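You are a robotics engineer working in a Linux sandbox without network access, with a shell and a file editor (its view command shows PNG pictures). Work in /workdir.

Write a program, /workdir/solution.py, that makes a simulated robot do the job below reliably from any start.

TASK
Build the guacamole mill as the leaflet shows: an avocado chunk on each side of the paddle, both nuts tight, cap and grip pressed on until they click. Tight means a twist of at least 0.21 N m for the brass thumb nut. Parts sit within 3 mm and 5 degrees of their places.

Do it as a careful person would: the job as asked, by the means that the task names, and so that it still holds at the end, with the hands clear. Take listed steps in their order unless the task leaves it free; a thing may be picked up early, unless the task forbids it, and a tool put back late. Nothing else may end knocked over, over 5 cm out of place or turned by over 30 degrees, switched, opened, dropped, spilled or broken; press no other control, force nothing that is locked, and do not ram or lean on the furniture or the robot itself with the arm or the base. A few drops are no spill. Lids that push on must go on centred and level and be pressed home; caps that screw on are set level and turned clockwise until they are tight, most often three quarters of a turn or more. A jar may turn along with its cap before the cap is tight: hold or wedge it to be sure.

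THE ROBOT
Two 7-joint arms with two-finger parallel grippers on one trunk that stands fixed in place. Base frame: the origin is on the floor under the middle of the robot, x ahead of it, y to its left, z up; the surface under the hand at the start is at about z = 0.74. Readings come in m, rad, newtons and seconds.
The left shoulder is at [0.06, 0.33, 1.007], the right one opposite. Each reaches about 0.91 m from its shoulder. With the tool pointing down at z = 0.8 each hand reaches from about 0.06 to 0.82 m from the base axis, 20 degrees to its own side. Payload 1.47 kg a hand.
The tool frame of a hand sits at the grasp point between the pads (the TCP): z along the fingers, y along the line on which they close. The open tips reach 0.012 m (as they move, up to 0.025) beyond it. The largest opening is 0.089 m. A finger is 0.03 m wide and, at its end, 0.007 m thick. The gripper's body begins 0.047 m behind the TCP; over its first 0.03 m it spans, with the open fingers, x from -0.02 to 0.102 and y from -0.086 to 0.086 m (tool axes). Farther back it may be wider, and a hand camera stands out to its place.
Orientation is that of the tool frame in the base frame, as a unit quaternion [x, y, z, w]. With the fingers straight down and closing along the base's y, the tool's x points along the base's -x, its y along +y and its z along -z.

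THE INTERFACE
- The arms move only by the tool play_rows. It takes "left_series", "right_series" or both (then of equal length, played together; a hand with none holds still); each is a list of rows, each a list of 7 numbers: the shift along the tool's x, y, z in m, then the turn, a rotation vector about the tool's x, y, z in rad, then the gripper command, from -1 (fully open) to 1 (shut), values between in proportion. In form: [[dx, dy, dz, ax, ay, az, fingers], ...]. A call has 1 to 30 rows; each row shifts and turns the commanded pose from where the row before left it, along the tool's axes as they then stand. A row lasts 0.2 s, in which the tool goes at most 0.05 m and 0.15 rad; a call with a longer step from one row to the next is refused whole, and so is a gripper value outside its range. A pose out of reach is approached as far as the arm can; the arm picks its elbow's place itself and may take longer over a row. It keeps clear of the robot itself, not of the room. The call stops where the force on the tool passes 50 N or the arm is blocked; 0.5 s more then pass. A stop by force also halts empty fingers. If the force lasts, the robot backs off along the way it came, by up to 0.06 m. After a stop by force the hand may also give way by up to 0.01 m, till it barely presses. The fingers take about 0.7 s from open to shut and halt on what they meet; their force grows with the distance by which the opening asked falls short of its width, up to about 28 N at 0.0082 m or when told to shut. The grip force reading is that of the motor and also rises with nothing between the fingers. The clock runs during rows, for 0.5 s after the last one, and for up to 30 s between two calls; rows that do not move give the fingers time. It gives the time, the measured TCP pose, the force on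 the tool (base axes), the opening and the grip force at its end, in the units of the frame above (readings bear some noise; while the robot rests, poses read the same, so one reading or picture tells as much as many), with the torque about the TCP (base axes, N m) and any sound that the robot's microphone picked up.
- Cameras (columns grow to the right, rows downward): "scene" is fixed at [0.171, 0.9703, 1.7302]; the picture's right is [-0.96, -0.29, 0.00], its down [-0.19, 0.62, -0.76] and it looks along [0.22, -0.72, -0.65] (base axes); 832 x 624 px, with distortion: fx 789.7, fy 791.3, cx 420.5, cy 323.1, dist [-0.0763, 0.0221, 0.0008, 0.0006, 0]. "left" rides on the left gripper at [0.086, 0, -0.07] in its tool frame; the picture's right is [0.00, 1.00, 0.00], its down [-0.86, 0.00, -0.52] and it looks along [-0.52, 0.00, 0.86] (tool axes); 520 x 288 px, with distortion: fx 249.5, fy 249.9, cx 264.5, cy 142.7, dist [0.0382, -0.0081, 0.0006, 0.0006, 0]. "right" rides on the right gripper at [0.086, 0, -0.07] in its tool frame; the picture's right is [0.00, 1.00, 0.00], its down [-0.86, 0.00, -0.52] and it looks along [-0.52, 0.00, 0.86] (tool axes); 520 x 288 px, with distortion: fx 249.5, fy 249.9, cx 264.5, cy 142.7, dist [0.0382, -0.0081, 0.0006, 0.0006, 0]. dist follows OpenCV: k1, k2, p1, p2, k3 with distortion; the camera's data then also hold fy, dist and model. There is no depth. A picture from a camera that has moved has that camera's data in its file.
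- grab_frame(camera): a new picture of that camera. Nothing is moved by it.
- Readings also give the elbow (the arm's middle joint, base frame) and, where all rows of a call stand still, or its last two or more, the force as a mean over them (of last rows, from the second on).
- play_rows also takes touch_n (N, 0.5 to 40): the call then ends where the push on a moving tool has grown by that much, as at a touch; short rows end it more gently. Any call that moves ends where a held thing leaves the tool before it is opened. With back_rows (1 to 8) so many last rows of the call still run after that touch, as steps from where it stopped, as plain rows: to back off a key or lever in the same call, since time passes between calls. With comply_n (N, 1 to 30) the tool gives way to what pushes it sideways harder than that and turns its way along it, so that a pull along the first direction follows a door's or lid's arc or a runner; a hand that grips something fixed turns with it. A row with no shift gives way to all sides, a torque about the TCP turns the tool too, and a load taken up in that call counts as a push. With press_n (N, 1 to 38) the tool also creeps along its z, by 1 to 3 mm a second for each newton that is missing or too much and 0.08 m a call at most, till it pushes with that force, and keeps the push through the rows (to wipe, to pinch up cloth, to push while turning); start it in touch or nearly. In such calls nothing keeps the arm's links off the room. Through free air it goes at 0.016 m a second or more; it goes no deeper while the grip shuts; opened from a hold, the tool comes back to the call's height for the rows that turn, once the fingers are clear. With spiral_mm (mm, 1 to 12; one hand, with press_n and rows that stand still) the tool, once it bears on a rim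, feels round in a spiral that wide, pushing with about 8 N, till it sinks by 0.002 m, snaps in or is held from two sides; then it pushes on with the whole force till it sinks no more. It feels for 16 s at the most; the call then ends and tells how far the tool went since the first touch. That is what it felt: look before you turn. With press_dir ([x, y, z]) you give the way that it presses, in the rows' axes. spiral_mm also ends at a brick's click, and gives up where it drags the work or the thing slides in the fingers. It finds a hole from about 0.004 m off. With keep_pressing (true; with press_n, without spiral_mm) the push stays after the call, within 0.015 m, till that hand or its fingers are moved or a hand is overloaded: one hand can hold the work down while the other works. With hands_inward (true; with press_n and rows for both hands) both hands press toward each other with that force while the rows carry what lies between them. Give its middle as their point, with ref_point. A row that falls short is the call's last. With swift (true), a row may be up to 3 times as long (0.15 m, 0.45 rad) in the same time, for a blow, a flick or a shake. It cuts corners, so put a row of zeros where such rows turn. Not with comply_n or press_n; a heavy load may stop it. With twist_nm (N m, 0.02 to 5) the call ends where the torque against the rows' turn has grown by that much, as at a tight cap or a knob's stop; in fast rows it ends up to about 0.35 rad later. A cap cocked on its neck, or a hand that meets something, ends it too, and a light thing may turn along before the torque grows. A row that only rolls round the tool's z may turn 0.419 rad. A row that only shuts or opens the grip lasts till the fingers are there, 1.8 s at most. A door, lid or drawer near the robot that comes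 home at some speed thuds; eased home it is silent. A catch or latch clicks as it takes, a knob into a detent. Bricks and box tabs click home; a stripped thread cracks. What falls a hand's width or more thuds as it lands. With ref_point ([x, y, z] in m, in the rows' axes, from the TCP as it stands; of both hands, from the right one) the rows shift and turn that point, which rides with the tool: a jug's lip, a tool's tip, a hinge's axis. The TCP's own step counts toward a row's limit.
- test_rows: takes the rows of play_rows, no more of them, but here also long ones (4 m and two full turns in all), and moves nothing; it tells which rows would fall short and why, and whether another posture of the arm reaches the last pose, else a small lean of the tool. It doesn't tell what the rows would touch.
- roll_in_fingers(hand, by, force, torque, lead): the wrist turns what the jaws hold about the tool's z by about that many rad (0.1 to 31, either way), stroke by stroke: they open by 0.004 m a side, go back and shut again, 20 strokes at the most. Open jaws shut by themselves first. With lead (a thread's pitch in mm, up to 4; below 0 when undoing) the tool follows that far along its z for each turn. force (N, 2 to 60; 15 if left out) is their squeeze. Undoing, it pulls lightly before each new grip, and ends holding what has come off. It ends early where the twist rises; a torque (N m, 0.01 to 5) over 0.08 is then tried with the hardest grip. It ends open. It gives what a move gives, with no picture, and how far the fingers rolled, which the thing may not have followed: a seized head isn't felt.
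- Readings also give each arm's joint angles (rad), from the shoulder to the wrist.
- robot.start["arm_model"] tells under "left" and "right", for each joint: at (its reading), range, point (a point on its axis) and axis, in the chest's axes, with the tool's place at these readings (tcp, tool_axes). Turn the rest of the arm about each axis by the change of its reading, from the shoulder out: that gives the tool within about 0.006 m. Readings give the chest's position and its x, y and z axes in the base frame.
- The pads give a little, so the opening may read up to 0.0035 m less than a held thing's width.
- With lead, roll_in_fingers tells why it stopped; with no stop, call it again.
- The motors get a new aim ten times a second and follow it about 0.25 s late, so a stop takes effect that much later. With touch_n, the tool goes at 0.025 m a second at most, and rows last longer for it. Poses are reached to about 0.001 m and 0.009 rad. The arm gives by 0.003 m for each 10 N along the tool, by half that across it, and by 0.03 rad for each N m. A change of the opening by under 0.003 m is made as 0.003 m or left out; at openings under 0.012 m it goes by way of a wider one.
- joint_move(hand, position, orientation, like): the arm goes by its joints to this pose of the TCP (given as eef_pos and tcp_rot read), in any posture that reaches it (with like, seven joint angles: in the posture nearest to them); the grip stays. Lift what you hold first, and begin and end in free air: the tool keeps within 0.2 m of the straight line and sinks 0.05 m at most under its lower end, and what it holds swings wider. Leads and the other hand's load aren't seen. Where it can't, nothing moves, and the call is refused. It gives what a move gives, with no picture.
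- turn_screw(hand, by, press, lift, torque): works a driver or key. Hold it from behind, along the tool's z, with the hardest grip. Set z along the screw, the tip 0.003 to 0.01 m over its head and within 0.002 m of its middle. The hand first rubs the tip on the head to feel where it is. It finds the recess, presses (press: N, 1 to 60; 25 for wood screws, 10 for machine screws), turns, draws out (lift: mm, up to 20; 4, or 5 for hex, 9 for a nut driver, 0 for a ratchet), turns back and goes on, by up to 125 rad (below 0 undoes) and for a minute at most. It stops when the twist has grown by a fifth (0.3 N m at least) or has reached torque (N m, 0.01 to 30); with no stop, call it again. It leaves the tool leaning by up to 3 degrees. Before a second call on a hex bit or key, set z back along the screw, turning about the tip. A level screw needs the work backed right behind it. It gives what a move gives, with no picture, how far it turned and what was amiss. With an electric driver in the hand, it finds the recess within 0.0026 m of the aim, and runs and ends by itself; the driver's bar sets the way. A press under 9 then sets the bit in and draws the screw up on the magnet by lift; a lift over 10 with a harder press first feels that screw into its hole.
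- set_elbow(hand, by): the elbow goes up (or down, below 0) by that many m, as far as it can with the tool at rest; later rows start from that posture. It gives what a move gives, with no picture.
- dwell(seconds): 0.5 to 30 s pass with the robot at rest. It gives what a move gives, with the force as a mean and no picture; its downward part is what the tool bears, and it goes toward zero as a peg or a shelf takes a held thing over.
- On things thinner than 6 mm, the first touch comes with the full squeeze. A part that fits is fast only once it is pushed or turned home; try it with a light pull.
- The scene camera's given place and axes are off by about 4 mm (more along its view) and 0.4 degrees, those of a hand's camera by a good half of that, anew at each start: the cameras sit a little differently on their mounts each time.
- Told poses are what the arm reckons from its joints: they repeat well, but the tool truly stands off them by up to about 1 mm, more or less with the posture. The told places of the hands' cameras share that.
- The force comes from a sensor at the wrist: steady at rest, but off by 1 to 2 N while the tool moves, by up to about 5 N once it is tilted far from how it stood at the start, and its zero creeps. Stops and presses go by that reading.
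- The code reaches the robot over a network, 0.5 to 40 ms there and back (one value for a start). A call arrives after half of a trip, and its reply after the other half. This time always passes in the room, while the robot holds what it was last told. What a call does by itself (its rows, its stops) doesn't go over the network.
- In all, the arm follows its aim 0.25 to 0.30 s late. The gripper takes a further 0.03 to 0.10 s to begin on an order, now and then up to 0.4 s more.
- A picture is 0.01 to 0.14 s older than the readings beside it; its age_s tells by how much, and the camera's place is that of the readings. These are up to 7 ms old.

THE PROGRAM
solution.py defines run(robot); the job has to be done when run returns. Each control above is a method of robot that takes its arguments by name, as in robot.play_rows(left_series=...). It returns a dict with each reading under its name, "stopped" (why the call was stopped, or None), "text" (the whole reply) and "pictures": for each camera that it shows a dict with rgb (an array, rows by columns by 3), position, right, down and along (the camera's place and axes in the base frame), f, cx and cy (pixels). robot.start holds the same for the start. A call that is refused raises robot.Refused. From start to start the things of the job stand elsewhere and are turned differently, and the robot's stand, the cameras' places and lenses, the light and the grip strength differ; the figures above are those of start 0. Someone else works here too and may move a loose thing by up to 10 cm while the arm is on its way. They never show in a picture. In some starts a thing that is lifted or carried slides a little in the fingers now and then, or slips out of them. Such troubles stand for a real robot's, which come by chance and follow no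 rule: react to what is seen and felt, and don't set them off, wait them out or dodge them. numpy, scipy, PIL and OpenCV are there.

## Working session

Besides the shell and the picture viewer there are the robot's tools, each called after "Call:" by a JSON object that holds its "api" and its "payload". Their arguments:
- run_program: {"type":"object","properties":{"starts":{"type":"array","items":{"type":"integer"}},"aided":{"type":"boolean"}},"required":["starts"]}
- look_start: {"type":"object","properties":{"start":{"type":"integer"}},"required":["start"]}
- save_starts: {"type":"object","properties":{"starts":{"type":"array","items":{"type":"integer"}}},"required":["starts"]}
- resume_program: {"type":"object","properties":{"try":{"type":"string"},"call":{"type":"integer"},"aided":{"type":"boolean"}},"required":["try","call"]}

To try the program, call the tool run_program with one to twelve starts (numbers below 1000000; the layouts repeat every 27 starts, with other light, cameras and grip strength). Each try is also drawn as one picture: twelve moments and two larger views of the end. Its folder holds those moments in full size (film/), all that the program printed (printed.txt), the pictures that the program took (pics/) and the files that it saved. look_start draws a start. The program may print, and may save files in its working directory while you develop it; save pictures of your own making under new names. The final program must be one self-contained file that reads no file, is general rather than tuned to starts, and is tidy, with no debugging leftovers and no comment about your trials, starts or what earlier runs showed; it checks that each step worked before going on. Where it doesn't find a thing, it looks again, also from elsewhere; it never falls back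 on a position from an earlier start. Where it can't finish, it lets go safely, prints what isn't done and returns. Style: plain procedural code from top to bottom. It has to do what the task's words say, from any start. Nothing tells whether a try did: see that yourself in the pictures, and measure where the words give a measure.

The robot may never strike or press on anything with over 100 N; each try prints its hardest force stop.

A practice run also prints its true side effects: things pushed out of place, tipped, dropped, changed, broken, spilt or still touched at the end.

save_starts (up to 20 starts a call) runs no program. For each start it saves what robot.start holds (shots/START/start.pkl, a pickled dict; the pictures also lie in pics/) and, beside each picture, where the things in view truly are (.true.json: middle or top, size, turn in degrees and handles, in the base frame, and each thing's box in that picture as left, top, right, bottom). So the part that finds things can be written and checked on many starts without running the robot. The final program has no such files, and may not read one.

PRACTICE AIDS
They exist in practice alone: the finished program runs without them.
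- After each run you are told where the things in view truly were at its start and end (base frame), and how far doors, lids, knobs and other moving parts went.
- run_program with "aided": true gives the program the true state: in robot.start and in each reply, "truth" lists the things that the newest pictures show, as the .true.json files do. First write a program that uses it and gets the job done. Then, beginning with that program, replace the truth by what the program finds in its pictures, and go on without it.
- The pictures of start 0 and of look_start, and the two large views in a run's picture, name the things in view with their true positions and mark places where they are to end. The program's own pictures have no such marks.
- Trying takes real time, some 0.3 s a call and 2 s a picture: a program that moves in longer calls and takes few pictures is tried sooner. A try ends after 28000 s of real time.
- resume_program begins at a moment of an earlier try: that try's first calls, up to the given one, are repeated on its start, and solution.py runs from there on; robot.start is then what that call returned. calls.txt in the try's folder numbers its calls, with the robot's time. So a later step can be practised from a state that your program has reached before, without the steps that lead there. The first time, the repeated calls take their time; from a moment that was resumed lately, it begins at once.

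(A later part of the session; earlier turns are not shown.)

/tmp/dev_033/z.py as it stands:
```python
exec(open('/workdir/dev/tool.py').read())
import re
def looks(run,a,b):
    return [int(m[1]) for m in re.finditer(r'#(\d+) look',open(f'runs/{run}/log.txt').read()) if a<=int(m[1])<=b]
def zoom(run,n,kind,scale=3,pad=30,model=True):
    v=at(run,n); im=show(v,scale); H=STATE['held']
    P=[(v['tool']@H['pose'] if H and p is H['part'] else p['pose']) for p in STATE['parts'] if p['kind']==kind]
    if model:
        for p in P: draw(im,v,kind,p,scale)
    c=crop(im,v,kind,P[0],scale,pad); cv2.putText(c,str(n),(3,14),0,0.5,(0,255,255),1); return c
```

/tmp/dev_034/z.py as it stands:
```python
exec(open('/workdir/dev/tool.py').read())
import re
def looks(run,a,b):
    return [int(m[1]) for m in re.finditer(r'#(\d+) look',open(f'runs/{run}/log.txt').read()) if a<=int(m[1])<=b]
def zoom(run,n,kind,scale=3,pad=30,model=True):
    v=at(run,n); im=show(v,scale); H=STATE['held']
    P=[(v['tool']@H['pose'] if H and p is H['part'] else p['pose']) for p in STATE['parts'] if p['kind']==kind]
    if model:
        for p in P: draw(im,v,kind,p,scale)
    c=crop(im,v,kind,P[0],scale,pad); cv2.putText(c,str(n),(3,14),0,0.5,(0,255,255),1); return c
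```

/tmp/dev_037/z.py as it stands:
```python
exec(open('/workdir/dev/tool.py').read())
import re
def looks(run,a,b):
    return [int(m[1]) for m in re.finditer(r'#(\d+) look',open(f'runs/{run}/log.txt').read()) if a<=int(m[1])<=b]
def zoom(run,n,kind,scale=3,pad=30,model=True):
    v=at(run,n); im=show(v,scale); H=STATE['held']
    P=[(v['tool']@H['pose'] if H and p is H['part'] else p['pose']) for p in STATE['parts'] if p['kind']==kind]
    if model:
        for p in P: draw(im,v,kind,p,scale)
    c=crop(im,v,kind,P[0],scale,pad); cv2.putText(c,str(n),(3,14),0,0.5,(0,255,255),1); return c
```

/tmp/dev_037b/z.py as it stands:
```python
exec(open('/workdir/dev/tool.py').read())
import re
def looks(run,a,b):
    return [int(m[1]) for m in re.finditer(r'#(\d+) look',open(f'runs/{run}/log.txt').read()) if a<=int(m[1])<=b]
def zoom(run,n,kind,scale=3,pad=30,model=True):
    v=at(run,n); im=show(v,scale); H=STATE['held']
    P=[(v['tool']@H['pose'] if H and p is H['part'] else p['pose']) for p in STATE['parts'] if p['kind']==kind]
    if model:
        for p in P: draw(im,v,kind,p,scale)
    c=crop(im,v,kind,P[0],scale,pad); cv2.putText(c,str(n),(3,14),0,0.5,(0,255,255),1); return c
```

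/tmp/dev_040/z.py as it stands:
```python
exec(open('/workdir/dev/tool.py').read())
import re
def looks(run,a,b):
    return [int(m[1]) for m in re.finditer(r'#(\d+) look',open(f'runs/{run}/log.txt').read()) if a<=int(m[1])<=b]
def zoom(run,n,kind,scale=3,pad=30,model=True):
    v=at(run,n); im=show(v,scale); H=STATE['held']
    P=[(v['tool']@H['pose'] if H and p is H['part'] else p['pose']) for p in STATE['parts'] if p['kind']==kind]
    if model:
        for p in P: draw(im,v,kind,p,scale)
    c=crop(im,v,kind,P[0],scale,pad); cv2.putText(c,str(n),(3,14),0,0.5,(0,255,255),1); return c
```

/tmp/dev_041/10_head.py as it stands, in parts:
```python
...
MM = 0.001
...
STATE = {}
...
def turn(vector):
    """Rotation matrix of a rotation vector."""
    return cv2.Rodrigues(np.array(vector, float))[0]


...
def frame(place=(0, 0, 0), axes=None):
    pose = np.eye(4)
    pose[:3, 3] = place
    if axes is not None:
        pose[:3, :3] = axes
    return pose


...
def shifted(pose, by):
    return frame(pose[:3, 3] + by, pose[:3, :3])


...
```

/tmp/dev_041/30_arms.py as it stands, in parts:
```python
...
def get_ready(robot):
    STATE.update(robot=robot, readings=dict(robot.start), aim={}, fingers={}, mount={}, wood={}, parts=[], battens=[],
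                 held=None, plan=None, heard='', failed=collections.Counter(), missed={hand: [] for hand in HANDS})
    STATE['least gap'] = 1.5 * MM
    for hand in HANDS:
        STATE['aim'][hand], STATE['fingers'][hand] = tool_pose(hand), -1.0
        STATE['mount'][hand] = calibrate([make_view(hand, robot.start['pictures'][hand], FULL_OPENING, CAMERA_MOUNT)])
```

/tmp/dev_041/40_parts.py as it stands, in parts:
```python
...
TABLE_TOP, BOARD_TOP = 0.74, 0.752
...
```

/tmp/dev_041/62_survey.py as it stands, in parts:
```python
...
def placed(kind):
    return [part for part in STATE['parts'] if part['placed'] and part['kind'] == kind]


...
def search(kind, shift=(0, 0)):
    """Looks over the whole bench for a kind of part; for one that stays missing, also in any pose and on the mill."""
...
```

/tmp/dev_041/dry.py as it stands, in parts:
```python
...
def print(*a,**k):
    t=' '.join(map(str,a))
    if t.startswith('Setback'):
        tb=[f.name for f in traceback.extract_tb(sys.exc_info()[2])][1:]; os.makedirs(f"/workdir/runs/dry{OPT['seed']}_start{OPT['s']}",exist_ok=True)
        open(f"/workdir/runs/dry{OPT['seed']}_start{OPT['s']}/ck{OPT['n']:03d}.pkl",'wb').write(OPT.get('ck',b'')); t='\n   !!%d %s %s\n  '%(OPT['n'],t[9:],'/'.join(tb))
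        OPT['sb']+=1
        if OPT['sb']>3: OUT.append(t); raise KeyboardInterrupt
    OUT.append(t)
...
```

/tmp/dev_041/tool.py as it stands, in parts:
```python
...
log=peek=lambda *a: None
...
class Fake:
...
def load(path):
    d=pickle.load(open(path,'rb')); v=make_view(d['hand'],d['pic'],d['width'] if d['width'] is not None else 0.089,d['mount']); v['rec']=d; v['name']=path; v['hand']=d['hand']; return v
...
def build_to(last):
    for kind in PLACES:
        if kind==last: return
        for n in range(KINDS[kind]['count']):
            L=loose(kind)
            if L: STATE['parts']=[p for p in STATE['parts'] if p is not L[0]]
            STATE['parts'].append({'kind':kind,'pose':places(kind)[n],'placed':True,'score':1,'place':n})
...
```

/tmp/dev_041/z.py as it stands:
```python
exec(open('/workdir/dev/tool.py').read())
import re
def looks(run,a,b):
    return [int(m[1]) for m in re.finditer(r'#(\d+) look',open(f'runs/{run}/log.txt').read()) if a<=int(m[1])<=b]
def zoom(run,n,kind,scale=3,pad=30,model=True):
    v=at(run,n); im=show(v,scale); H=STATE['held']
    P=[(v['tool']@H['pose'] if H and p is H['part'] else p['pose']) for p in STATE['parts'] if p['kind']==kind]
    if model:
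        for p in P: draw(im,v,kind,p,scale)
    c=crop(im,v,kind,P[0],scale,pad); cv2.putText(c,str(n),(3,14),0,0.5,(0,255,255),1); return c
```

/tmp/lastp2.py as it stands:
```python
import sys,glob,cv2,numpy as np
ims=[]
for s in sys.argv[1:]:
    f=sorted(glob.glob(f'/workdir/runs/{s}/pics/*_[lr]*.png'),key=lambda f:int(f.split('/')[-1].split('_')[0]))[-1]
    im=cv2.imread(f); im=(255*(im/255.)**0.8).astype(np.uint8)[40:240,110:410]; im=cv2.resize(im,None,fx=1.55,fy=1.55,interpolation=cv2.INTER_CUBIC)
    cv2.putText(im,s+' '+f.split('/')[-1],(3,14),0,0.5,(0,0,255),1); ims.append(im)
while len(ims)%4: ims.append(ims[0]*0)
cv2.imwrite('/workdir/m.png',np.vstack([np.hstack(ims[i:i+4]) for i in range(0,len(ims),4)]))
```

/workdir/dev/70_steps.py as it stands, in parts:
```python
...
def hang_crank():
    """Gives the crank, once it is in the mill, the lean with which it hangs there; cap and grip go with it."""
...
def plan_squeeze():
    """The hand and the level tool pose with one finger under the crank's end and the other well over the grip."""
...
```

```bash
cd /workdir && export OMP_NUM_THREADS=1; cat dev/build.sh; python3 /tmp/q3.py; python3 - <<'E'
import ast,builtins,symtable,sys
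sys.dont_write_bytecode=True
src=open('/workdir/solution.py').read()
sys.path.insert(0,'/workdir'); import solution
def walk(t):
    for s in t.get_symbols():
        if s.is_global() and s.is_referenced() and not hasattr(solution,s.get_name()) and not hasattr(builtins,s.get_name()): print('undefined',s.get_name(),t.get_name())
    for c in t.get_children(): walk(c)
walk(symtable.symtable(src,'s','exec'))
import re
for n in [x.name for x in ast.parse(src).body if isinstance(x,ast.FunctionDef)]:
    if len(re.findall(r'\b'+n+r'\b',src))<2: print('unused',n)
print('ok')
E
grep -n "LONG_PARTS" solution.py
```

```text
#!/bin/bash
# usage: [CK=runs/x/ckNNN.pkl] build.sh [extra files...]   (no extras = final build)
cd /workdir; cat dev/[1-7][0-9]_*.py "$@" > solution.py
if [ $# -gt 0 ]; then python3 - <<P >> solution.py
import base64,zlib
ck="$CK"
print('\nRESUME =', (base64.b64encode(zlib.compress(open(ck,'rb').read())).decode(), int(ck[-7:-4])) if ck else None)
P
else python3 - <<'P'
import re
s=''.join(l for l in open('solution.py') if not re.match(r'\s*(log|peek)\(',l))
open('solution.py','w').write(re.sub(r'\n{4,}','\n\n\n',s))
P
fi
python3 -m py_compile solution.py && wc -l solution.py; python3 -m pyflakes solution.py 2>/dev/null
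434 short spacer 0.95 [ -0.1 -35.4  -0.3] | swung 0.95 0.82 [ -0.1 -35.4  -0.3]
031_start271 bridge 0.7 [  0.1 -14.6   0.5] | swung 0.7 0.57 [  0.1 -14.6   0.5]
032_start312 grip 0.6 [ -0.1 -24.7   0.1] | swung 0.6 0.38 [ -0.1 -24.7   0.1]
033_start350 grip 0.38 [0.  2.1 0. ] | swung 0.51 0.37 [-0.1 37.5  0. ]
031_start279 deck 0.39 [ 0.3 -9.8 -0.9] | swung 0.43 0.32 [ 0.3 -9.  -0.8]
033_start329 cap 0.41 [ 0. -0. -0.] | swung 0.52 0.38 [ -0.  -17.4  -0.2]
033_start338 crank 0.34 [ 0.  -0.6  0.1] | swung 0.53 0.41 [0.1 8.4 0. ]
undefined y top
undefined share top
undefined a top
undefined rod top
undefined p top
undefined z top
undefined x top
undefined side top
undefined grip top
undefined pitch top
undefined height top
undefined depth top
undefined bite top
undefined aside top
unused run
ok
1341:LONG_PARTS = ('long spacer', 'deck', 'paddle', 'short spacer', 'bridge', 'crank', 'grip')
1725:    if share < 0.45 and not resting_still and kind in LONG_PARTS:
```

Call:
{"api": "run_program", "payload": {"starts": [438,439,440,441,442,443,444,445,448,449,457,461]}}

```text
start 438: the program ran to its end; ended at 1572 s after 721 calls; force stops 0; side effects: none; picture: runs/042_start438/film.png
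truly, at the start (base frame, m): mill base middle [0.459, -0.153, 0.852], turned -91.0 degrees; little blue bowl middle [0.481, -0.373, 0.78], turned -91.0 degrees; long spacer middle [0.578, -0.222, 0.777], turned -138.0 degrees; short spacer middle [0.38, -0.57, 0.782], turned 115.0 degrees; long spacer middle [0.511, -0.497, 0.789], turned 63.0 degrees; hopper deck middle [0.482, 0.137, 0.767], turned -91.0 degrees; steel hopper middle [0.305, 0.263, 0.785], turned 130.0 degrees; sieve disc middle [0.256, 0.058, 0.761], turned 97.0 degrees; mashing paddle middle [0.37, -0.497, 0.816], turned -91.0 degrees; peeled avocado chunk middle [0.363, -0.352, 0.766], turned -91.0 degrees; peeled avocado chunk middle [0.293, -0.351, 0.766], turned -91.0 degrees; bearing bridge middle [0.339, -0.151, 0.768], turned -91.0 degrees; black crank middle [0.275, -0.082, 0.777], turned -91.0 degrees; brass thumb nut middle [0.326, -0.44, 0.759], turned -111.0 degrees; brass thumb nut middle [0.444, -0.582, 0.759], turned -123.0 degrees; brass shaft cap middle [0.359, -0.296, 0.761], turned 114.0 degrees
truly, at the end (base frame, m): mill base middle [0.458, -0.154, 0.852], turned -89.0 degrees; little blue bowl middle [0.456, -0.153, 0.802], turned 18.0 degrees; short spacer middle [0.458, -0.246, 0.891], turned 166.0 degrees; short spacer middle [0.457, -0.063, 0.891], turned -61.0 degrees; hopper deck middle [0.458, -0.155, 0.855], turned -89.0 degrees; steel hopper middle [0.458, -0.156, 0.876], turned 117.0 degrees; sieve disc middle [0.458, -0.156, 0.856], turned 112.0 degrees; mashing paddle middle [0.458, -0.156, 0.914], turned -89.0 degrees; peeled avocado chunk middle [0.484, -0.156, 0.864], turned -89.0 degrees; peeled avocado chunk middle [0.43, -0.157, 0.864], turned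 93.0 degrees; bearing bridge middle [0.457, -0.155, 0.928], turned -89.0 degrees; black crank middle [0.458, -0.187, 0.971], turned -89.0 degrees; brass thumb nut middle [0.457, -0.062, 0.942], turned -31.0 degrees; brass thumb nut middle [0.458, -0.246, 0.942], turned -108.0 degrees; brass shaft cap middle [0.458, -0.156, 0.977], turned 135.0 degrees; green crank grip middle [0.459, -0.219, 0.984], turned -26.0 degrees
Setback: no hand gets round the end of the crank.
Setback: no hand gets round the end of the crank.
Setback: no hand gets round the end of the crank.
Setback: no hand gets round the end of the crank.
Setback: no hand gets round the end of the crank.
Setback: no hand gets round the end of the crank.
Setback: no hand gets round the end of the crank.
Setback: no hand gets round the end of the crank.
Setback: no hand gets round the end of the crank.
Setback: no hand gets round the end of the crank.
Not done: grip.

start 439: the program ran to its end; ended at 1704 s after 775 calls; force stops 0; side effects: none; picture: runs/042_start439/film.png
truly, at the start (base frame, m): mill base middle [0.615, -0.05, 0.852], turned -90.0 degrees; little blue bowl middle [0.64, -0.27, 0.78], turned -90.0 degrees; long spacer middle [0.749, -0.305, 0.777], turned -47.0 degrees; short spacer middle [0.423, -0.432, 0.782], turned -33.0 degrees; long spacer middle [0.7, -0.46, 0.789], turned -161.0 degrees; short spacer middle [0.636, -0.459, 0.782], turned 44.0 degrees; hopper deck middle [0.635, 0.24, 0.767], turned -90.0 degrees; steel hopper middle [0.431, 0.337, 0.785], turned -98.0 degrees; sieve disc middle [0.423, 0.155, 0.761], turned -77.0 degrees; mashing paddle middle [0.53, -0.395, 0.816], turned -90.0 degrees; peeled avocado chunk middle [0.522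, -0.25, 0.766], turned -90.0 degrees; peeled avocado chunk middle [0.452, -0.25, 0.766], turned -90.0 degrees; bearing bridge middle [0.495, -0.05, 0.768], turned -90.0 degrees; black crank middle [0.43, 0.019, 0.777], turned -90.0 degrees; brass thumb nut middle [0.449, -0.339, 0.759], turned -19.0 degrees; brass thumb nut middle [0.38, -0.329, 0.749], turned 80.0 degrees
truly, at the end (base frame, m): mill base middle [0.615, -0.05, 0.852], turned -90.0 degrees; little blue bowl middle [0.614, -0.05, 0.802], turned 17.0 degrees; long spacer middle [0.614, 0.042, 0.811], turned -20.0 degrees; short spacer middle [0.616, -0.142, 0.891], turned 24.0 degrees; short spacer middle [0.614, 0.041, 0.891], turned 85.0 degrees; hopper deck middle [0.616, -0.051, 0.855], turned -90.0 degrees; steel hopper middle [0.616, -0.051, 0.876], turned -142.0 degrees; sieve disc middle [0.616, -0.052, 0.856], turned -75.0 degrees; mashing paddle middle [0.616, -0.052, 0.914], turned -90.0 degrees; peeled avocado chunk middle [0.585, -0.052, 0.864], turned 92.0 degrees; peeled avocado chunk middle [0.643, -0.052, 0.864], turned -90.0 degrees; bearing bridge middle [0.615, -0.051, 0.928], turned -90.0 degrees; black crank middle [0.616, -0.083, 0.971], turned -89.0 degrees; brass thumb nut middle [0.615, -0.142, 0.942], turned 45.0 degrees; brass thumb nut middle [0.614, 0.042, 0.942], turned 135.0 degrees; brass shaft cap middle [0.616, -0.052, 0.977], turned 123.0 degrees
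The chunk stays a little off its place.
Setback: there is no way to move the nut aside.
Setback: there is no way to move the nut aside.
The mill is built.

start 440: the program ran to its end; ended at 1696 s after 773 calls; force stops 0; side effects: none; picture: runs/042_start440/film.png
truly, at the start (base frame, m): mill base middle [0.565, -0.05, 0.852], turned -90.0 degrees; little blue bowl middle [0.59, -0.27, 0.78], turned -90.0 degrees; long spacer middle [0.584, -0.363, 0.789], turned -129.0 degrees; short spacer middle [0.536, -0.409, 0.782], turned 162.0 degrees; long spacer middle [0.33, -0.343, 0.777], turned 141.0 degrees; short spacer middle [0.702, -0.462, 0.749], turned 93.0 degrees; hopper deck middle [0.585, 0.24, 0.767], turned -90.0 degrees; steel hopper middle [0.388, 0.319, 0.785], turned 71.0 degrees; sieve disc middle [0.415, 0.155, 0.761], turned -90.0 degrees; mashing paddle middle [0.48, -0.395, 0.816], turned -90.0 degrees; peeled avocado chunk middle [0.472, -0.25, 0.766], turned -90.0 degrees; peeled avocado chunk middle [0.402, -0.25, 0.766], turned -90.0 degrees; bearing bridge middle [0.445, -0.05, 0.768], turned -90.0 degrees; black crank middle [0.38, 0.019, 0.777], turned -90.0 degrees; brass thumb nut middle [0.406, -0.411, 0.759], turned 172.0 degrees; brass thumb nut middle [0.353, -0.469, 0.759], turned 115.0 degrees
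truly, at the end (base frame, m): mill base middle [0.564, -0.051, 0.852], turned -90.0 degrees; little blue bowl middle [0.566, -0.051, 0.802], turned -16.0 degrees; short spacer middle [0.564, -0.142, 0.891], turned 166.0 degrees; short spacer middle [0.564, 0.042, 0.891], turned 157.0 degrees; hopper deck middle [0.564, -0.051, 0.855], turned -90.0 degrees; steel hopper middle [0.564, -0.052, 0.876], turned 54.0 degrees; sieve disc middle [0.565, -0.053, 0.856], turned -96.0 degrees; mashing paddle middle [0.564, -0.052, 0.914], turned -89.0 degrees; peeled avocado chunk middle [0.594, -0.053, 0.864], turned -88.0 degrees; peeled avocado chunk middle [0.538, -0.054, 0.864], turned 90.0 degrees; bearing bridge middle [0.564, -0.051, 0.928], turned -90.0 degrees; black crank middle [0.565, -0.084, 0.971], turned -89.0 degrees; brass thumb nut middle [0.564, -0.143, 0.942], turned -113.0 degrees; brass thumb nut middle [0.564, 0.041, 0.942], turned -145.0 degrees; brass shaft cap middle [0.564, -0.052, 0.977], turned -154.0 degrees; green crank grip middle [0.565, -0.115, 0.984], turned 80.0 degrees
Setback: the left hand was stopped in row 4 (left hand): the held thing left the tool; the commanded pose is now the measured one.
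The mill is built.

start 441: the program ran to its end; ended at 1428 s after 681 calls; force stops 0; side effects: none; picture: runs/042_start441/film.png
truly, at the start (base frame, m): mill base middle [0.563, -0.063, 0.852], turned -90.0 degrees; little blue bowl middle [0.589, -0.283, 0.78], turned -90.0 degrees; long spacer middle [0.694, -0.34, 0.777], turned 161.0 degrees; short spacer middle [0.454, -0.489, 0.782], turned 40.0 degrees; long spacer middle [0.655, -0.434, 0.789], turned 71.0 degrees; short spacer middle [0.543, -0.377, 0.782], turned 153.0 degrees; hopper deck middle [0.582, 0.227, 0.767], turned -90.0 degrees; steel hopper middle [0.381, 0.355, 0.785], turned 147.0 degrees; sieve disc middle [0.391, 0.146, 0.761], turned 12.0 degrees; mashing paddle middle [0.48, -0.409, 0.816], turned -90.0 degrees; peeled avocado chunk middle [0.471, -0.264, 0.766], turned -90.0 degrees; peeled avocado chunk middle [0.401, -0.264, 0.766], turned -90.0 degrees; bearing bridge middle [0.443, -0.064, 0.768], turned -90.0 degrees; black crank middle [0.378, 0.005, 0.777], turned -90.0 degrees; brass thumb nut middle [0.343, -0.455, 0.759], turned -94.0 degrees; brass thumb nut middle [0.356, -0.334, 0.759], turned 148.0 degrees
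truly, at the end (base frame, m): mill base middle [0.563, -0.064, 0.852], turned -90.0 degrees; little blue bowl middle [0.565, -0.063, 0.802], turned -11.0 degrees; short spacer middle [0.564, -0.156, 0.891], turned 107.0 degrees; short spacer middle [0.562, 0.029, 0.891], turned -142.0 degrees; hopper deck middle [0.563, -0.065, 0.855], turned -89.0 degrees; steel hopper middle [0.564, -0.065, 0.876], turned 133.0 degrees; sieve disc middle [0.564, -0.065, 0.856], turned 2.0 degrees; mashing paddle middle [0.564, -0.065, 0.914], turned -91.0 degrees; peeled avocado chunk middle [0.592, -0.064, 0.864], turned -88.0 degrees; peeled avocado chunk middle [0.537, -0.065, 0.864], turned 93.0 degrees; bearing bridge middle [0.563, -0.064, 0.928], turned -89.0 degrees; black crank middle [0.564, -0.097, 0.971], turned -89.0 degrees; brass thumb nut middle [0.562, 0.028, 0.942], turned 35.0 degrees; brass thumb nut middle [0.564, -0.156, 0.942], turned 120.0 degrees; brass shaft cap middle [0.564, -0.065, 0.977], turned -59.0 degrees; green crank grip middle [0.564, -0.128, 0.983], turned -45.0 degrees
The mill is built.

start 442: the program ran to its end; ended at 2295 s after 1057 calls; force stops 0; side effects: none; picture: runs/042_start442/film.png
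truly, at the start (base frame, m): mill base middle [0.613, -0.1, 0.852], turned -89.0 degrees; little blue bowl middle [0.661, -0.302, 0.78], turned 13.0 degrees; long spacer middle [0.72, -0.416, 0.789], turned 176.0 degrees; short spacer middle [0.523, -0.355, 0.782], turned -6.0 degrees; long spacer middle [0.601, -0.463, 0.789], turned 8.0 degrees; short spacer middle [0.41, -0.387, 0.782], turned 1.0 degrees; hopper deck middle [0.627, 0.19, 0.767], turned -89.0 degrees; steel hopper middle [0.452, 0.267, 0.785], turned 177.0 degrees; sieve disc middle [0.459, 0.101, 0.761], turned -89.0 degrees; mashing paddle middle [0.536, -0.447, 0.816], turned -89.0 degrees; peeled avocado chunk middle [0.524, -0.302, 0.766], turned -89.0 degrees; peeled avocado chunk middle [0.454, -0.304, 0.766], turned -89.0 degrees; bearing bridge middle [0.493, -0.103, 0.768], turned -89.0 degrees; black crank middle [0.427, -0.035, 0.777], turned -89.0 degrees; brass thumb nut middle [0.431, -0.497, 0.759], turned 14.0 degrees; brass thumb nut middle [0.481, -0.439, 0.759], turned 54.0 degrees
truly, at the end (base frame, m): mill base middle [0.613, -0.1, 0.852], turned -88.0 degrees; long spacer middle [0.609, -0.008, 0.811], turned -164.0 degrees; short spacer middle [0.61, -0.009, 0.891], turned 46.0 degrees; hopper deck middle [0.614, -0.099, 0.855], turned -88.0 degrees; steel hopper middle [0.613, -0.099, 0.876], turned 134.0 degrees; bearing bridge middle [0.613, -0.101, 0.928], turned -88.0 degrees; brass thumb nut middle [0.61, -0.008, 0.942], turned 134.0 degrees
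Setback: the grip does not click.
Setback: the cap does not click.
Setback: the cap does not click.
Setback: the right hand was short of its goal.
The mill is built.

start 443: the program ran to its end; ended at 1606 s after 730 calls; force stops 0; side effects: none; picture: runs/042_start443/film.png
truly, at the start (base frame, m): mill base middle [0.508, -0.06, 0.852], turned -90.0 degrees; little blue bowl middle [0.532, -0.28, 0.78], turned -90.0 degrees; long spacer middle [0.562, -0.39, 0.789], turned -90.0 degrees; short spacer middle [0.369, -0.316, 0.782], turned 116.0 degrees; long spacer middle [0.285, -0.364, 0.789], turned 60.0 degrees; short spacer middle [0.591, -0.489, 0.782], turned -24.0 degrees; hopper deck middle [0.528, 0.23, 0.767], turned -90.0 degrees; steel hopper middle [0.317, 0.379, 0.781], turned 97.0 degrees; sieve disc middle [0.342, 0.172, 0.761], turned -77.0 degrees; mashing paddle middle [0.422, -0.405, 0.816], turned -90.0 degrees; peeled avocado chunk middle [0.414, -0.26, 0.766], turned -90.0 degrees; peeled avocado chunk middle [0.344, -0.259, 0.766], turned -90.0 degrees; bearing bridge middle [0.388, -0.059, 0.768], turned -90.0 degrees; black crank middle [0.323, 0.01, 0.777], turned -90.0 degrees; brass thumb nut middle [0.475, -0.487, 0.759], turned 145.0 degrees; brass thumb nut middle [0.619, -0.41, 0.754], turned 65.0 degrees
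truly, at the end (base frame, m): mill base middle [0.508, -0.059, 0.852], turned -90.0 degrees; little blue bowl middle [0.51, -0.059, 0.802], turned -12.0 degrees; long spacer middle [0.509, 0.033, 0.811], turned -39.0 degrees; short spacer middle [0.508, 0.032, 0.891], turned 156.0 degrees; short spacer middle [0.508, -0.151, 0.891], turned -6.0 degrees; hopper deck middle [0.509, -0.059, 0.855], turned -90.0 degrees; steel hopper middle [0.509, -0.06, 0.876], turned 38.0 degrees; sieve disc middle [0.51, -0.059, 0.856], turned -89.0 degrees; mashing paddle middle [0.51, -0.06, 0.914], turned -91.0 degrees; peeled avocado chunk middle [0.536, -0.059, 0.864], turned -90.0 degrees; peeled avocado chunk middle [0.483, -0.059, 0.864], turned 91.0 degrees; bearing bridge middle [0.509, -0.059, 0.928], turned -90.0 degrees; black crank middle [0.51, -0.092, 0.97], turned -89.0 degrees; brass thumb nut middle [0.508, 0.033, 0.942], turned -40.0 degrees; brass thumb nut middle [0.508, -0.151, 0.942], turned -121.0 degrees; brass shaft cap middle [0.509, -0.06, 0.977], turned 83.0 degrees
The mill is built.

start 444: the program ran to its end; ended at 1762 s after 819 calls; force stops 0; side effects: none; picture: runs/042_start444/film.png
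truly, at the start (base frame, m): mill base middle [0.565, -0.098, 0.852], turned -90.0 degrees; little blue bowl middle [0.59, -0.318, 0.78], turned -90.0 degrees; long spacer middle [0.66, -0.427, 0.789], turned 165.0 degrees; short spacer middle [0.711, -0.508, 0.749], turned 88.0 degrees; long spacer middle [0.452, -0.517, 0.789], turned 103.0 degrees; short spacer middle [0.355, -0.516, 0.782], turned -84.0 degrees; hopper deck middle [0.584, 0.192, 0.767], turned -90.0 degrees; steel hopper middle [0.376, 0.338, 0.782], turned -164.0 degrees; sieve disc middle [0.415, 0.107, 0.761], turned -90.0 degrees; mashing paddle middle [0.481, -0.443, 0.816], turned -90.0 degrees; peeled avocado chunk middle [0.472, -0.298, 0.766], turned -90.0 degrees; peeled avocado chunk middle [0.402, -0.298, 0.766], turned -90.0 degrees; bearing bridge middle [0.445, -0.098, 0.768], turned -90.0 degrees; black crank middle [0.38, -0.029, 0.777], turned -90.0 degrees; brass thumb nut middle [0.609, -0.455, 0.759], turned -3.0 degrees; brass thumb nut middle [0.398, -0.515, 0.759], turned 103.0 degrees
truly, at the end (base frame, m): mill base middle [0.565, -0.099, 0.852], turned -90.0 degrees; little blue bowl middle [0.565, -0.097, 0.802], turned 12.0 degrees; hopper deck middle [0.566, -0.1, 0.855], turned -90.0 degrees; steel hopper middle [0.567, -0.1, 0.876], turned 152.0 degrees; sieve disc middle [0.567, -0.1, 0.856], turned -112.0 degrees; peeled avocado chunk middle [0.54, -0.1, 0.864], turned 91.0 degrees; peeled avocado chunk middle [0.594, -0.1, 0.864], turned -89.0 degrees; bearing bridge middle [0.566, -0.1, 0.928], turned 90.0 degrees; black crank middle [0.567, -0.132, 0.971], turned -88.0 degrees; brass thumb nut middle [0.564, -0.007, 0.942], turned 145.0 degrees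; brass thumb nut middle [0.566, -0.191, 0.942], turned 177.0 degrees; brass shaft cap middle [0.566, -0.101, 0.977], turned -29.0 degrees; green crank grip middle [0.568, -0.164, 0.983], turned -44.0 degrees
Setback: the right hand was stopped in row 3 (right hand): the held thing left the tool; the commanded pose is now the measured one.
Setback: the right hand was stopped in row 3 (right hand): the held thing left the tool; the commanded pose is now the measured one.
The mill is built.

start 445: the program ran to its end; ended at 1674 s after 742 calls; force stops 0; side effects: none; picture: runs/042_start445/film.png
truly, at the start (base frame, m): mill base middle [0.515, 0.0, 0.852], turned -90.0 degrees; little blue bowl middle [0.54, -0.22, 0.78], turned -90.0 degrees; long spacer middle [0.593, -0.327, 0.789], turned -39.0 degrees; short spacer middle [0.483, -0.427, 0.782], turned -166.0 degrees; long spacer middle [0.33, -0.314, 0.789], turned -144.0 degrees; short spacer middle [0.315, -0.254, 0.782], turned 44.0 degrees; hopper deck middle [0.535, 0.29, 0.767], turned -90.0 degrees; steel hopper middle [0.347, 0.415, 0.785], turned -46.0 degrees; sieve disc middle [0.329, 0.206, 0.761], turned -107.0 degrees; mashing paddle middle [0.43, -0.345, 0.816], turned -90.0 degrees; peeled avocado chunk middle [0.422, -0.2, 0.766], turned -90.0 degrees; peeled avocado chunk middle [0.352, -0.2, 0.766], turned -90.0 degrees; bearing bridge middle [0.395, 0.0, 0.768], turned -90.0 degrees; black crank middle [0.33, 0.069, 0.777], turned -90.0 degrees; brass thumb nut middle [0.282, -0.408, 0.753], turned -121.0 degrees; brass thumb nut middle [0.34, -0.402, 0.759], turned 34.0 degrees
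truly, at the end (base frame, m): mill base middle [0.515, 0.0, 0.852], turned -90.0 degrees; little blue bowl middle [0.517, 0.0, 0.802], turned -21.0 degrees; short spacer middle [0.516, 0.092, 0.891], turned -92.0 degrees; short spacer middle [0.516, -0.092, 0.891], turned 65.0 degrees; hopper deck middle [0.515, -0.001, 0.855], turned -90.0 degrees; steel hopper middle [0.515, -0.002, 0.876], turned -62.0 degrees; sieve disc middle [0.516, -0.002, 0.856], turned -107.0 degrees; mashing paddle middle [0.516, -0.001, 0.914], turned -90.0 degrees; peeled avocado chunk middle [0.488, -0.001, 0.864], turned 89.0 degrees; peeled avocado chunk middle [0.543, -0.002, 0.864], turned -91.0 degrees; bearing bridge middle [0.516, -0.001, 0.928], turned -90.0 degrees; black crank middle [0.516, -0.033, 0.971], turned -90.0 degrees; brass thumb nut middle [0.515, -0.092, 0.942], turned -115.0 degrees; brass thumb nut middle [0.516, 0.092, 0.942], turned -179.0 degrees; brass shaft cap middle [0.516, -0.002, 0.977], turned -75.0 degrees; green crank grip middle [0.516, -0.065, 0.984], turned -31.0 degrees
The mill is built.

start 448: the program ran to its end; ended at 1673 s after 754 calls; force stops 0; side effects: none; picture: runs/042_start448/film.png
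truly, at the start (base frame, m): mill base middle [0.565, -0.05, 0.852], turned -90.0 degrees; little blue bowl middle [0.59, -0.27, 0.78], turned -90.0 degrees; long spacer middle [0.682, -0.194, 0.777], turned -6.0 degrees; short spacer middle [0.356, -0.346, 0.782], turned -46.0 degrees; long spacer middle [0.525, -0.369, 0.789], turned 159.0 degrees; short spacer middle [0.514, -0.519, 0.749], turned 177.0 degrees; hopper deck middle [0.585, 0.24, 0.767], turned -90.0 degrees; steel hopper middle [0.415, 0.3, 0.785], turned -90.0 degrees; sieve disc middle [0.415, 0.155, 0.761], turned -90.0 degrees; mashing paddle middle [0.48, -0.395, 0.816], turned -90.0 degrees; peeled avocado chunk middle [0.471, -0.25, 0.766], turned -90.0 degrees; peeled avocado chunk middle [0.401, -0.25, 0.766], turned -90.0 degrees; bearing bridge middle [0.445, -0.05, 0.768], turned -90.0 degrees; black crank middle [0.38, 0.019, 0.777], turned -90.0 degrees; brass thumb nut middle [0.679, -0.435, 0.752], turned -144.0 degrees; brass thumb nut middle [0.372, -0.446, 0.759], turned 138.0 degrees
truly, at the end (base frame, m): mill base middle [0.565, -0.05, 0.852], turned -89.0 degrees; little blue bowl middle [0.566, -0.05, 0.802], turned -29.0 degrees; short spacer middle [0.565, -0.142, 0.891], turned -36.0 degrees; short spacer middle [0.563, 0.042, 0.891], turned 23.0 degrees; hopper deck middle [0.565, -0.051, 0.855], turned 91.0 degrees; steel hopper middle [0.565, -0.052, 0.876], turned -102.0 degrees; sieve disc middle [0.566, -0.052, 0.856], turned -87.0 degrees; mashing paddle middle [0.566, -0.051, 0.914], turned -90.0 degrees; peeled avocado chunk middle [0.539, -0.052, 0.864], turned 91.0 degrees; peeled avocado chunk middle [0.593, -0.051, 0.864], turned -87.0 degrees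; bearing bridge middle [0.565, -0.051, 0.928], turned -89.0 degrees; black crank middle [0.565, -0.083, 0.971], turned -90.0 degrees; brass thumb nut middle [0.565, -0.142, 0.942], turned 73.0 degrees; brass thumb nut middle [0.564, 0.042, 0.942], turned -163.0 degrees; brass shaft cap middle [0.565, -0.051, 0.977], turned -133.0 degrees; green crank grip middle [0.565, -0.114, 0.984], turned -73.0 degrees
The mill is built.

start 449: the program ran to its end; ended at 1965 s after 890 calls; force stops 0; side effects: none; picture: runs/042_start449/film.png
truly, at the start (base frame, m): mill base middle [0.615, -0.05, 0.852], turned -90.0 degrees; little blue bowl middle [0.658, -0.282, 0.78], turned 7.0 degrees; long spacer middle [0.626, -0.385, 0.789], turned -179.0 degrees; short spacer middle [0.518, -0.516, 0.749], turned 0.0 degrees; long spacer middle [0.439, -0.306, 0.789], turned -129.0 degrees; short spacer middle [0.446, -0.445, 0.782], turned -44.0 degrees; hopper deck middle [0.635, 0.24, 0.767], turned -90.0 degrees; steel hopper middle [0.436, 0.336, 0.785], turned -19.0 degrees; sieve disc middle [0.465, 0.155, 0.761], turned -90.0 degrees; mashing paddle middle [0.53, -0.395, 0.816], turned -90.0 degrees; peeled avocado chunk middle [0.521, -0.25, 0.766], turned -90.0 degrees; peeled avocado chunk middle [0.451, -0.25, 0.766], turned -90.0 degrees; bearing bridge middle [0.495, -0.05, 0.768], turned -90.0 degrees; black crank middle [0.43, 0.019, 0.777], turned -90.0 degrees; brass thumb nut middle [0.685, -0.489, 0.752], turned 67.0 degrees; brass thumb nut middle [0.393, -0.472, 0.759], turned 76.0 degrees
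truly, at the end (base frame, m): mill base middle [0.615, -0.05, 0.852], turned -89.0 degrees; long spacer middle [0.613, 0.042, 0.811], turned -94.0 degrees; hopper deck middle [0.615, -0.051, 0.855], turned -89.0 degrees; steel hopper middle [0.615, -0.052, 0.876], turned -64.0 degrees; bearing bridge middle [0.614, -0.051, 0.928], turned -89.0 degrees; black crank middle [0.615, -0.083, 0.971], turned -89.0 degrees; brass thumb nut middle [0.614, 0.042, 0.942], turned -174.0 degrees
Setback: the chunk has slipped.
Setback: the chunk has slipped.
Setback: the chunk has slipped.
The mill is built.

start 457: the program ran to its end; ended at 1708 s after 776 calls; force stops 0; side effects: none; picture: runs/042_start457/film.png
truly, at the start (base frame, m): mill base middle [0.615, -0.05, 0.852], turned -90.0 degrees; little blue bowl middle [0.64, -0.27, 0.78], turned -90.0 degrees; long spacer middle [0.738, -0.313, 0.777], turned -130.0 degrees; short spacer middle [0.54, -0.318, 0.782], turned -155.0 degrees; long spacer middle [0.409, -0.357, 0.789], turned -169.0 degrees; short spacer middle [0.721, -0.523, 0.749], turned -180.0 degrees; hopper deck middle [0.635, 0.24, 0.767], turned -90.0 degrees; steel hopper middle [0.44, 0.328, 0.785], turned 37.0 degrees; sieve disc middle [0.481, 0.145, 0.761], turned 118.0 degrees; mashing paddle middle [0.53, -0.395, 0.816], turned -90.0 degrees; peeled avocado chunk middle [0.522, -0.25, 0.766], turned -90.0 degrees; peeled avocado chunk middle [0.452, -0.25, 0.766], turned -90.0 degrees; bearing bridge middle [0.495, -0.05, 0.768], turned -90.0 degrees; black crank middle [0.43, 0.019, 0.777], turned -90.0 degrees; brass thumb nut middle [0.4, -0.312, 0.759], turned 152.0 degrees; brass thumb nut middle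 [0.717, -0.399, 0.759], turned 170.0 degrees
truly, at the end (base frame, m): mill base middle [0.615, -0.05, 0.852], turned -90.0 degrees; little blue bowl middle [0.613, -0.05, 0.802], turned 17.0 degrees; short spacer middle [0.615, -0.143, 0.891], turned -144.0 degrees; long spacer middle [0.614, 0.042, 0.811], turned -121.0 degrees; short spacer middle [0.615, 0.041, 0.891], turned -112.0 degrees; hopper deck middle [0.614, -0.051, 0.855], turned -90.0 degrees; steel hopper middle [0.614, -0.052, 0.876], turned -6.0 degrees; sieve disc middle [0.614, -0.052, 0.856], turned 102.0 degrees; mashing paddle middle [0.614, -0.052, 0.914], turned -90.0 degrees; peeled avocado chunk middle [0.586, -0.052, 0.864], turned 91.0 degrees; peeled avocado chunk middle [0.641, -0.051, 0.864], turned -90.0 degrees; bearing bridge middle [0.614, -0.051, 0.928], turned -90.0 degrees; black crank middle [0.614, -0.083, 0.971], turned -90.0 degrees; brass thumb nut middle [0.615, -0.142, 0.942], turned -73.0 degrees; brass thumb nut middle [0.614, 0.042, 0.942], turned -76.0 degrees; brass shaft cap middle [0.614, -0.052, 0.977], turned -27.0 degrees
Setback: the right hand was stopped in row 4 (right hand): the held thing left the tool; the commanded pose is now the measured one.
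Setback: there is no place to look from.
The mill is built.

start 461: the program ran to its end; ended at 1668 s after 759 calls; force stops 0; side effects: none; picture: runs/042_start461/film.png
truly, at the start (base frame, m): mill base middle [0.515, 0.0, 0.852], turned -90.0 degrees; little blue bowl middle [0.54, -0.22, 0.78], turned -90.0 degrees; long spacer middle [0.642, -0.238, 0.777], turned -129.0 degrees; short spacer middle [0.585, -0.476, 0.749], turned 0.0 degrees; long spacer middle [0.671, -0.417, 0.749], turned -86.0 degrees; short spacer middle [0.306, -0.198, 0.782], turned -137.0 degrees; hopper deck middle [0.535, 0.29, 0.767], turned -90.0 degrees; steel hopper middle [0.365, 0.35, 0.785], turned -90.0 degrees; sieve disc middle [0.365, 0.205, 0.761], turned -90.0 degrees; mashing paddle middle [0.43, -0.345, 0.816], turned -90.0 degrees; peeled avocado chunk middle [0.422, -0.2, 0.766], turned -90.0 degrees; peeled avocado chunk middle [0.352, -0.2, 0.766], turned -90.0 degrees; bearing bridge middle [0.395, 0.0, 0.768], turned -90.0 degrees; black crank middle [0.33, 0.069, 0.777], turned -90.0 degrees; brass thumb nut middle [0.567, -0.349, 0.759], turned -42.0 degrees; brass thumb nut middle [0.381, -0.396, 0.759], turned -23.0 degrees
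truly, at the end (base frame, m): mill base middle [0.515, 0.0, 0.852], turned -90.0 degrees; little blue bowl middle [0.517, 0.001, 0.802], turned -31.0 degrees; long spacer middle [0.515, 0.092, 0.811], turned 69.0 degrees; hopper deck middle [0.516, 0.0, 0.855], turned -90.0 degrees; steel hopper middle [0.515, 0.0, 0.876], turned -105.0 degrees; sieve disc middle [0.514, -0.001, 0.856], turned -94.0 degrees; peeled avocado chunk middle [0.543, -0.013, 0.864], turned -96.0 degrees; peeled avocado chunk middle [0.482, -0.004, 0.864], turned 108.0 degrees; bearing bridge middle [0.516, 0.0, 0.928], turned -90.0 degrees; black crank middle [0.516, -0.032, 0.971], turned -90.0 degrees; brass thumb nut middle [0.516, -0.092, 0.942], turned -45.0 degrees; brass thumb nut middle [0.515, 0.092, 0.942], turned -118.0 degrees; brass shaft cap middle [0.516, -0.001, 0.977], turned -140.0 degrees; green crank grip middle [0.516, -0.063, 0.984], turned -42.0 degrees
The mill is built.
```

```bash
cd /workdir && python3 /tmp/lastp2.py 042_start438 042_start439 042_start440 042_start441 042_start442 042_start443 042_start444 042_start445 042_start448 042_start449 042_start457 042_start461; cp m.png m1.png; ls runs/042_start461/pics | grep png | sort -n | tail -75 | tr '\n' ' '; echo; ls runs/042_start442/pics | grep png | sort -n | tail -45 | tr '\n' ' '
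```

```text
253_left.png 267_left.png 270_left.png 274_left.png 280_left.png 286_left.png 299_left.png 303_left.png 310_left.png 315_left.png 321_left.png 334_left.png 339_right.png 344_right.png 349_right.png 354_right.png 360_right.png 373_right.png 377_right.png 383_right.png 391_right.png 397_right.png 410_right.png 415_right.png 421_right.png 429_right.png 435_right.png 447_right.png 452_right.png 457_right.png 462_right.png 468_right.png 484_right.png 488_right.png 492_right.png 497_right.png 503_right.png 519_right.png 523_right.png 526_right.png 531_right.png 537_right.png 596_right.png 599_right.png 601_right.png 605_right.png 610_right.png 616_right.png 632_right.png 635_right.png 638_right.png 642_right.png 647_right.png 653_right.png 686_right.png 689_right.png 695_right.png 700_right.png 706_right.png 718_right.png 722_right.png 724_right.png 731_right.png 736_right.png 742_right.png 756_right.png 759_left.png 761_left.png 765_left.png 769_left.png 774_left.png 779_left.png 792_left.png 815_right.png 817_right.png 
844_right.png 849_right.png 855_right.png 860_right.png 866_right.png 878_right.png 901_right.png 915_right.png 917_right.png 919_right.png 932_right.png 940_right.png 956_right.png 964_right.png 968_right.png 973_right.png 975_right.png 979_right.png 981_right.png 984_left.png 986_left.png 990_right.png 994_right.png 998_right.png 1000_right.png 1002_right.png 1005_right.png 1009_right.png 1013_right.png 1018_right.png 1025_right.png 1036_right.png 1039_right.png 1043_right.png 1046_right.png 1049_right.png 1054_right.png 1063_right.png 1071_right.png 1076_right.png 1079_right.png 1086_right.png 1091_right.png 1096_right.png 1123_right.png 
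```

View /workdir/m1.png

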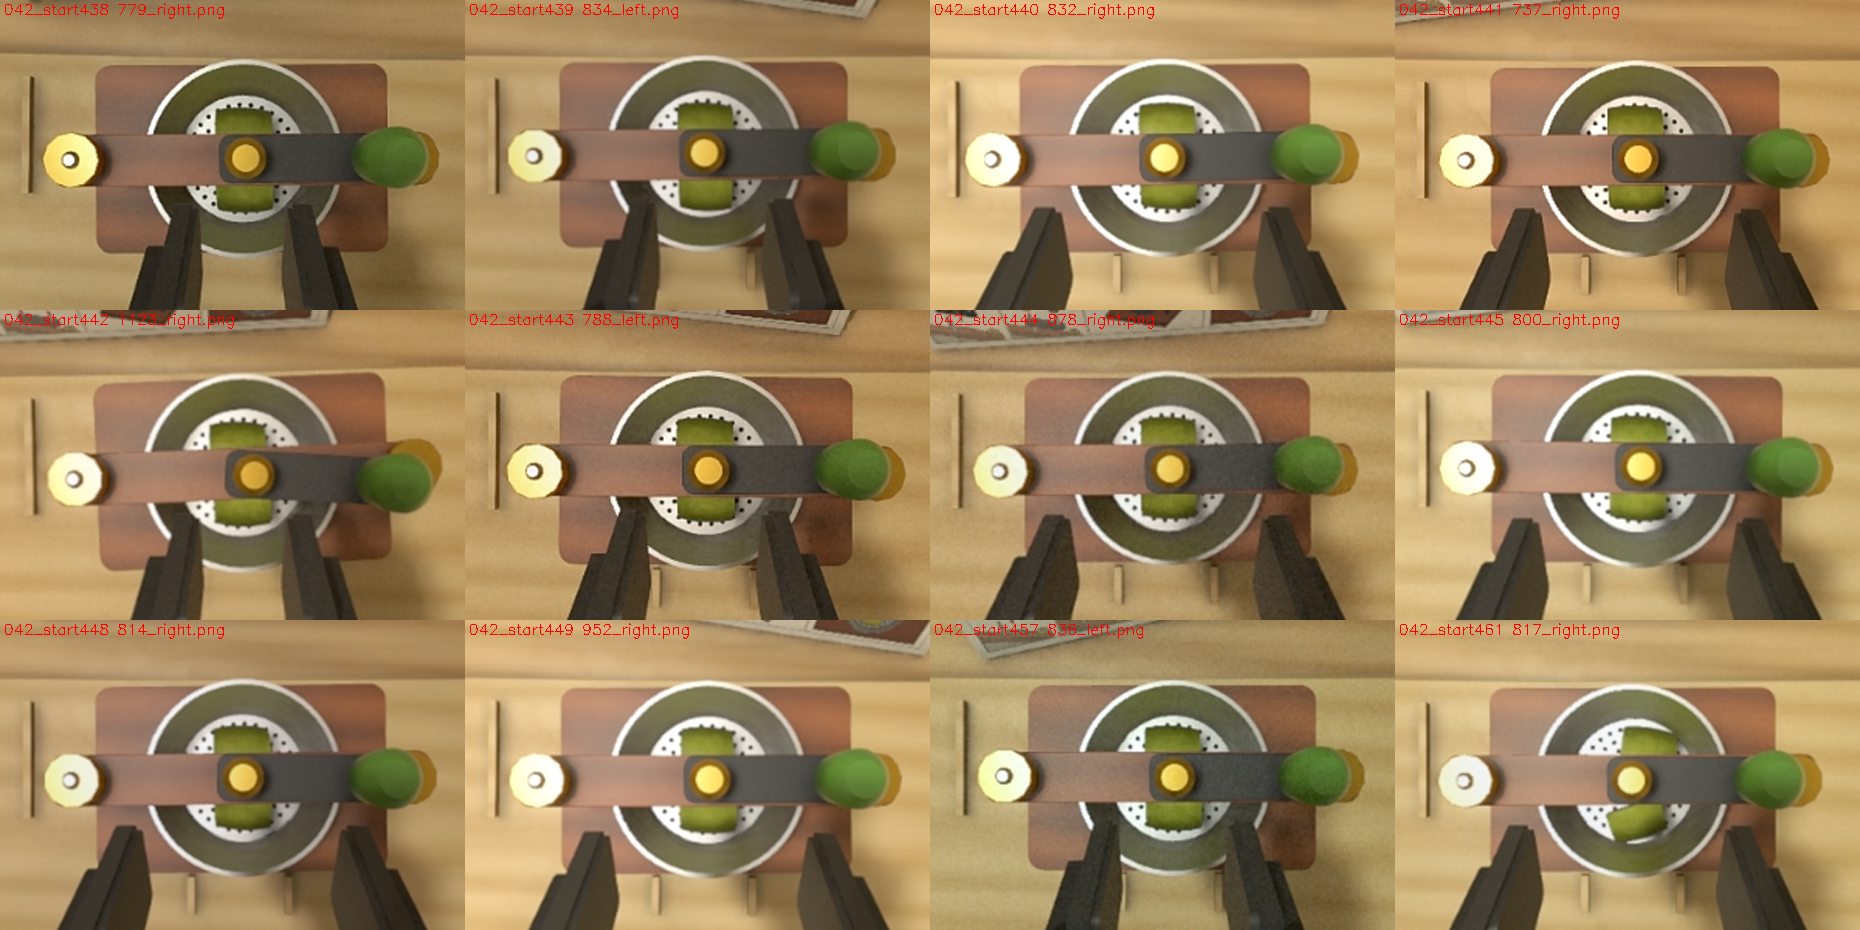

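Call:
{"api": "save_starts", "payload": {"starts": [438,442,461]}}

```text
shots/438: start.pkl, pics/000_scene.true.json, pics/000_right.true.json, pics/000_left.true.json
shots/442: start.pkl, pics/000_scene.true.json, pics/000_right.true.json, pics/000_left.true.json
shots/461: start.pkl, pics/000_scene.true.json, pics/000_right.true.json, pics/000_left.true.json
```

```bash
cd /workdir && export OMP_NUM_THREADS=1 && cat > /tmp/q4.py <<'E'
exec(open('/workdir/dev/z.py').read())
import time
runs='033_start324 033_start325 031_start272 032_start300 031_start274 033_start329 031_start276 033_start331 032_start305 031_start279 031_start280 033_start335 033_start336 031_start283 033_start338 032_start312 033_start340 032_start314 033_start342 032_start289 033_start344 032_start291 033_start346 032_start293 032_start294 032_start295 033_start350'.split()
def finished(s,shift=(0,0),spin=0):
    run=runs[s]; get_ready(Fake(s)); L=open(f'/workdir/runs/{run}/log.txt').read()
    m=re.search(r'surveyed checkpoint (\d+)',L) or re.search(r'checkpoint (\d+)',L)
    d=pickle.load(open(f'/workdir/runs/{run}/ck{int(m[1]):03d}.pkl','rb'))
    STATE['bench'],STATE['battens'],STATE['parts']=d['bench'],d['battens'],d['parts']
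    _,x,y,h=eval(open('/workdir/dev/leaflets.txt').read())[s]; placed('leaflet')[0]['pose']=STATE['bench']@frame([x,y,TABLE_TOP-BOARD_TOP],turn(Z*np.radians(h)))
    b=placed('base')[0]; b['pose']=shifted(b['pose'],[*shift,0])@frame(axes=turn(Z*np.radians(spin)))
    build_to(None); STATE['parts']=[p for p in STATE['parts'] if p['placed']]
    placed('cap')[0]['fast']=True; hang_crank(); STATE['least gap']=1.5*MM
if __name__=='__main__':
  for s in range(27):
    o=''
    for shift,spin in (((0,0),0),((-0.002,-0.002),2),((0.002,-0.002),-2)):
        finished(s,shift,spin)
        try: h,g=plan_squeeze(); o+=' | %s hd %4.0f up %d'%(h,np.degrees(np.arctan2(g[1,2],g[0,2])),g[2,1].round())
        except Setback: o+=' | NONE'
    print(s,STATE['bench'][:2,3].round(3),o,flush=True)
E
(timeout 100 python3 /tmp/q4.py > /tmp/q4.txt 2>&1 &); python3 - <<'E'
import cv2,numpy as np
ims=[]
for r,ns in (('042_start461',(447,519,537,596,632,686,706,718,756,792)),('042_start442',(878,901,915,917,932,940,956,964,968,1036,1039,1063,1071,1091,1096,1123))):
    for n in ns:
        import glob
        f=glob.glob(f'/workdir/runs/{r}/pics/{n}_*.png')[0]; im=cv2.imread(f)[20:260,110:410].copy(); cv2.putText(im,r[-3:]+' '+str(n),(3,14),0,0.5,(0,0,255),1); ims.append(im)
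while len(ims)%6: ims.append(ims[0]*0)
cv2.imwrite('/workdir/m.png',np.vstack([np.hstack(ims[i:i+6]) for i in range(0,len(ims),6)]))
E
sleep 25; cat /tmp/q4.txt
```

```text
0 [ 0.61  -0.151]  | right hd  -10 up 1 | right hd   -8 up 1 | right hd   -2 up 1
1 [ 0.561 -0.041]  | right hd   -1 up 1 | right hd    1 up 1 | right hd   -3 up 1
2 [ 0.518 -0.   ]  | right hd   -0 up 1 | right hd    2 up 1 | right hd   -2 up 1
3 [ 0.562 -0.049]  | right hd    0 up 1 | right hd    2 up 1 | right hd   -2 up 1
```

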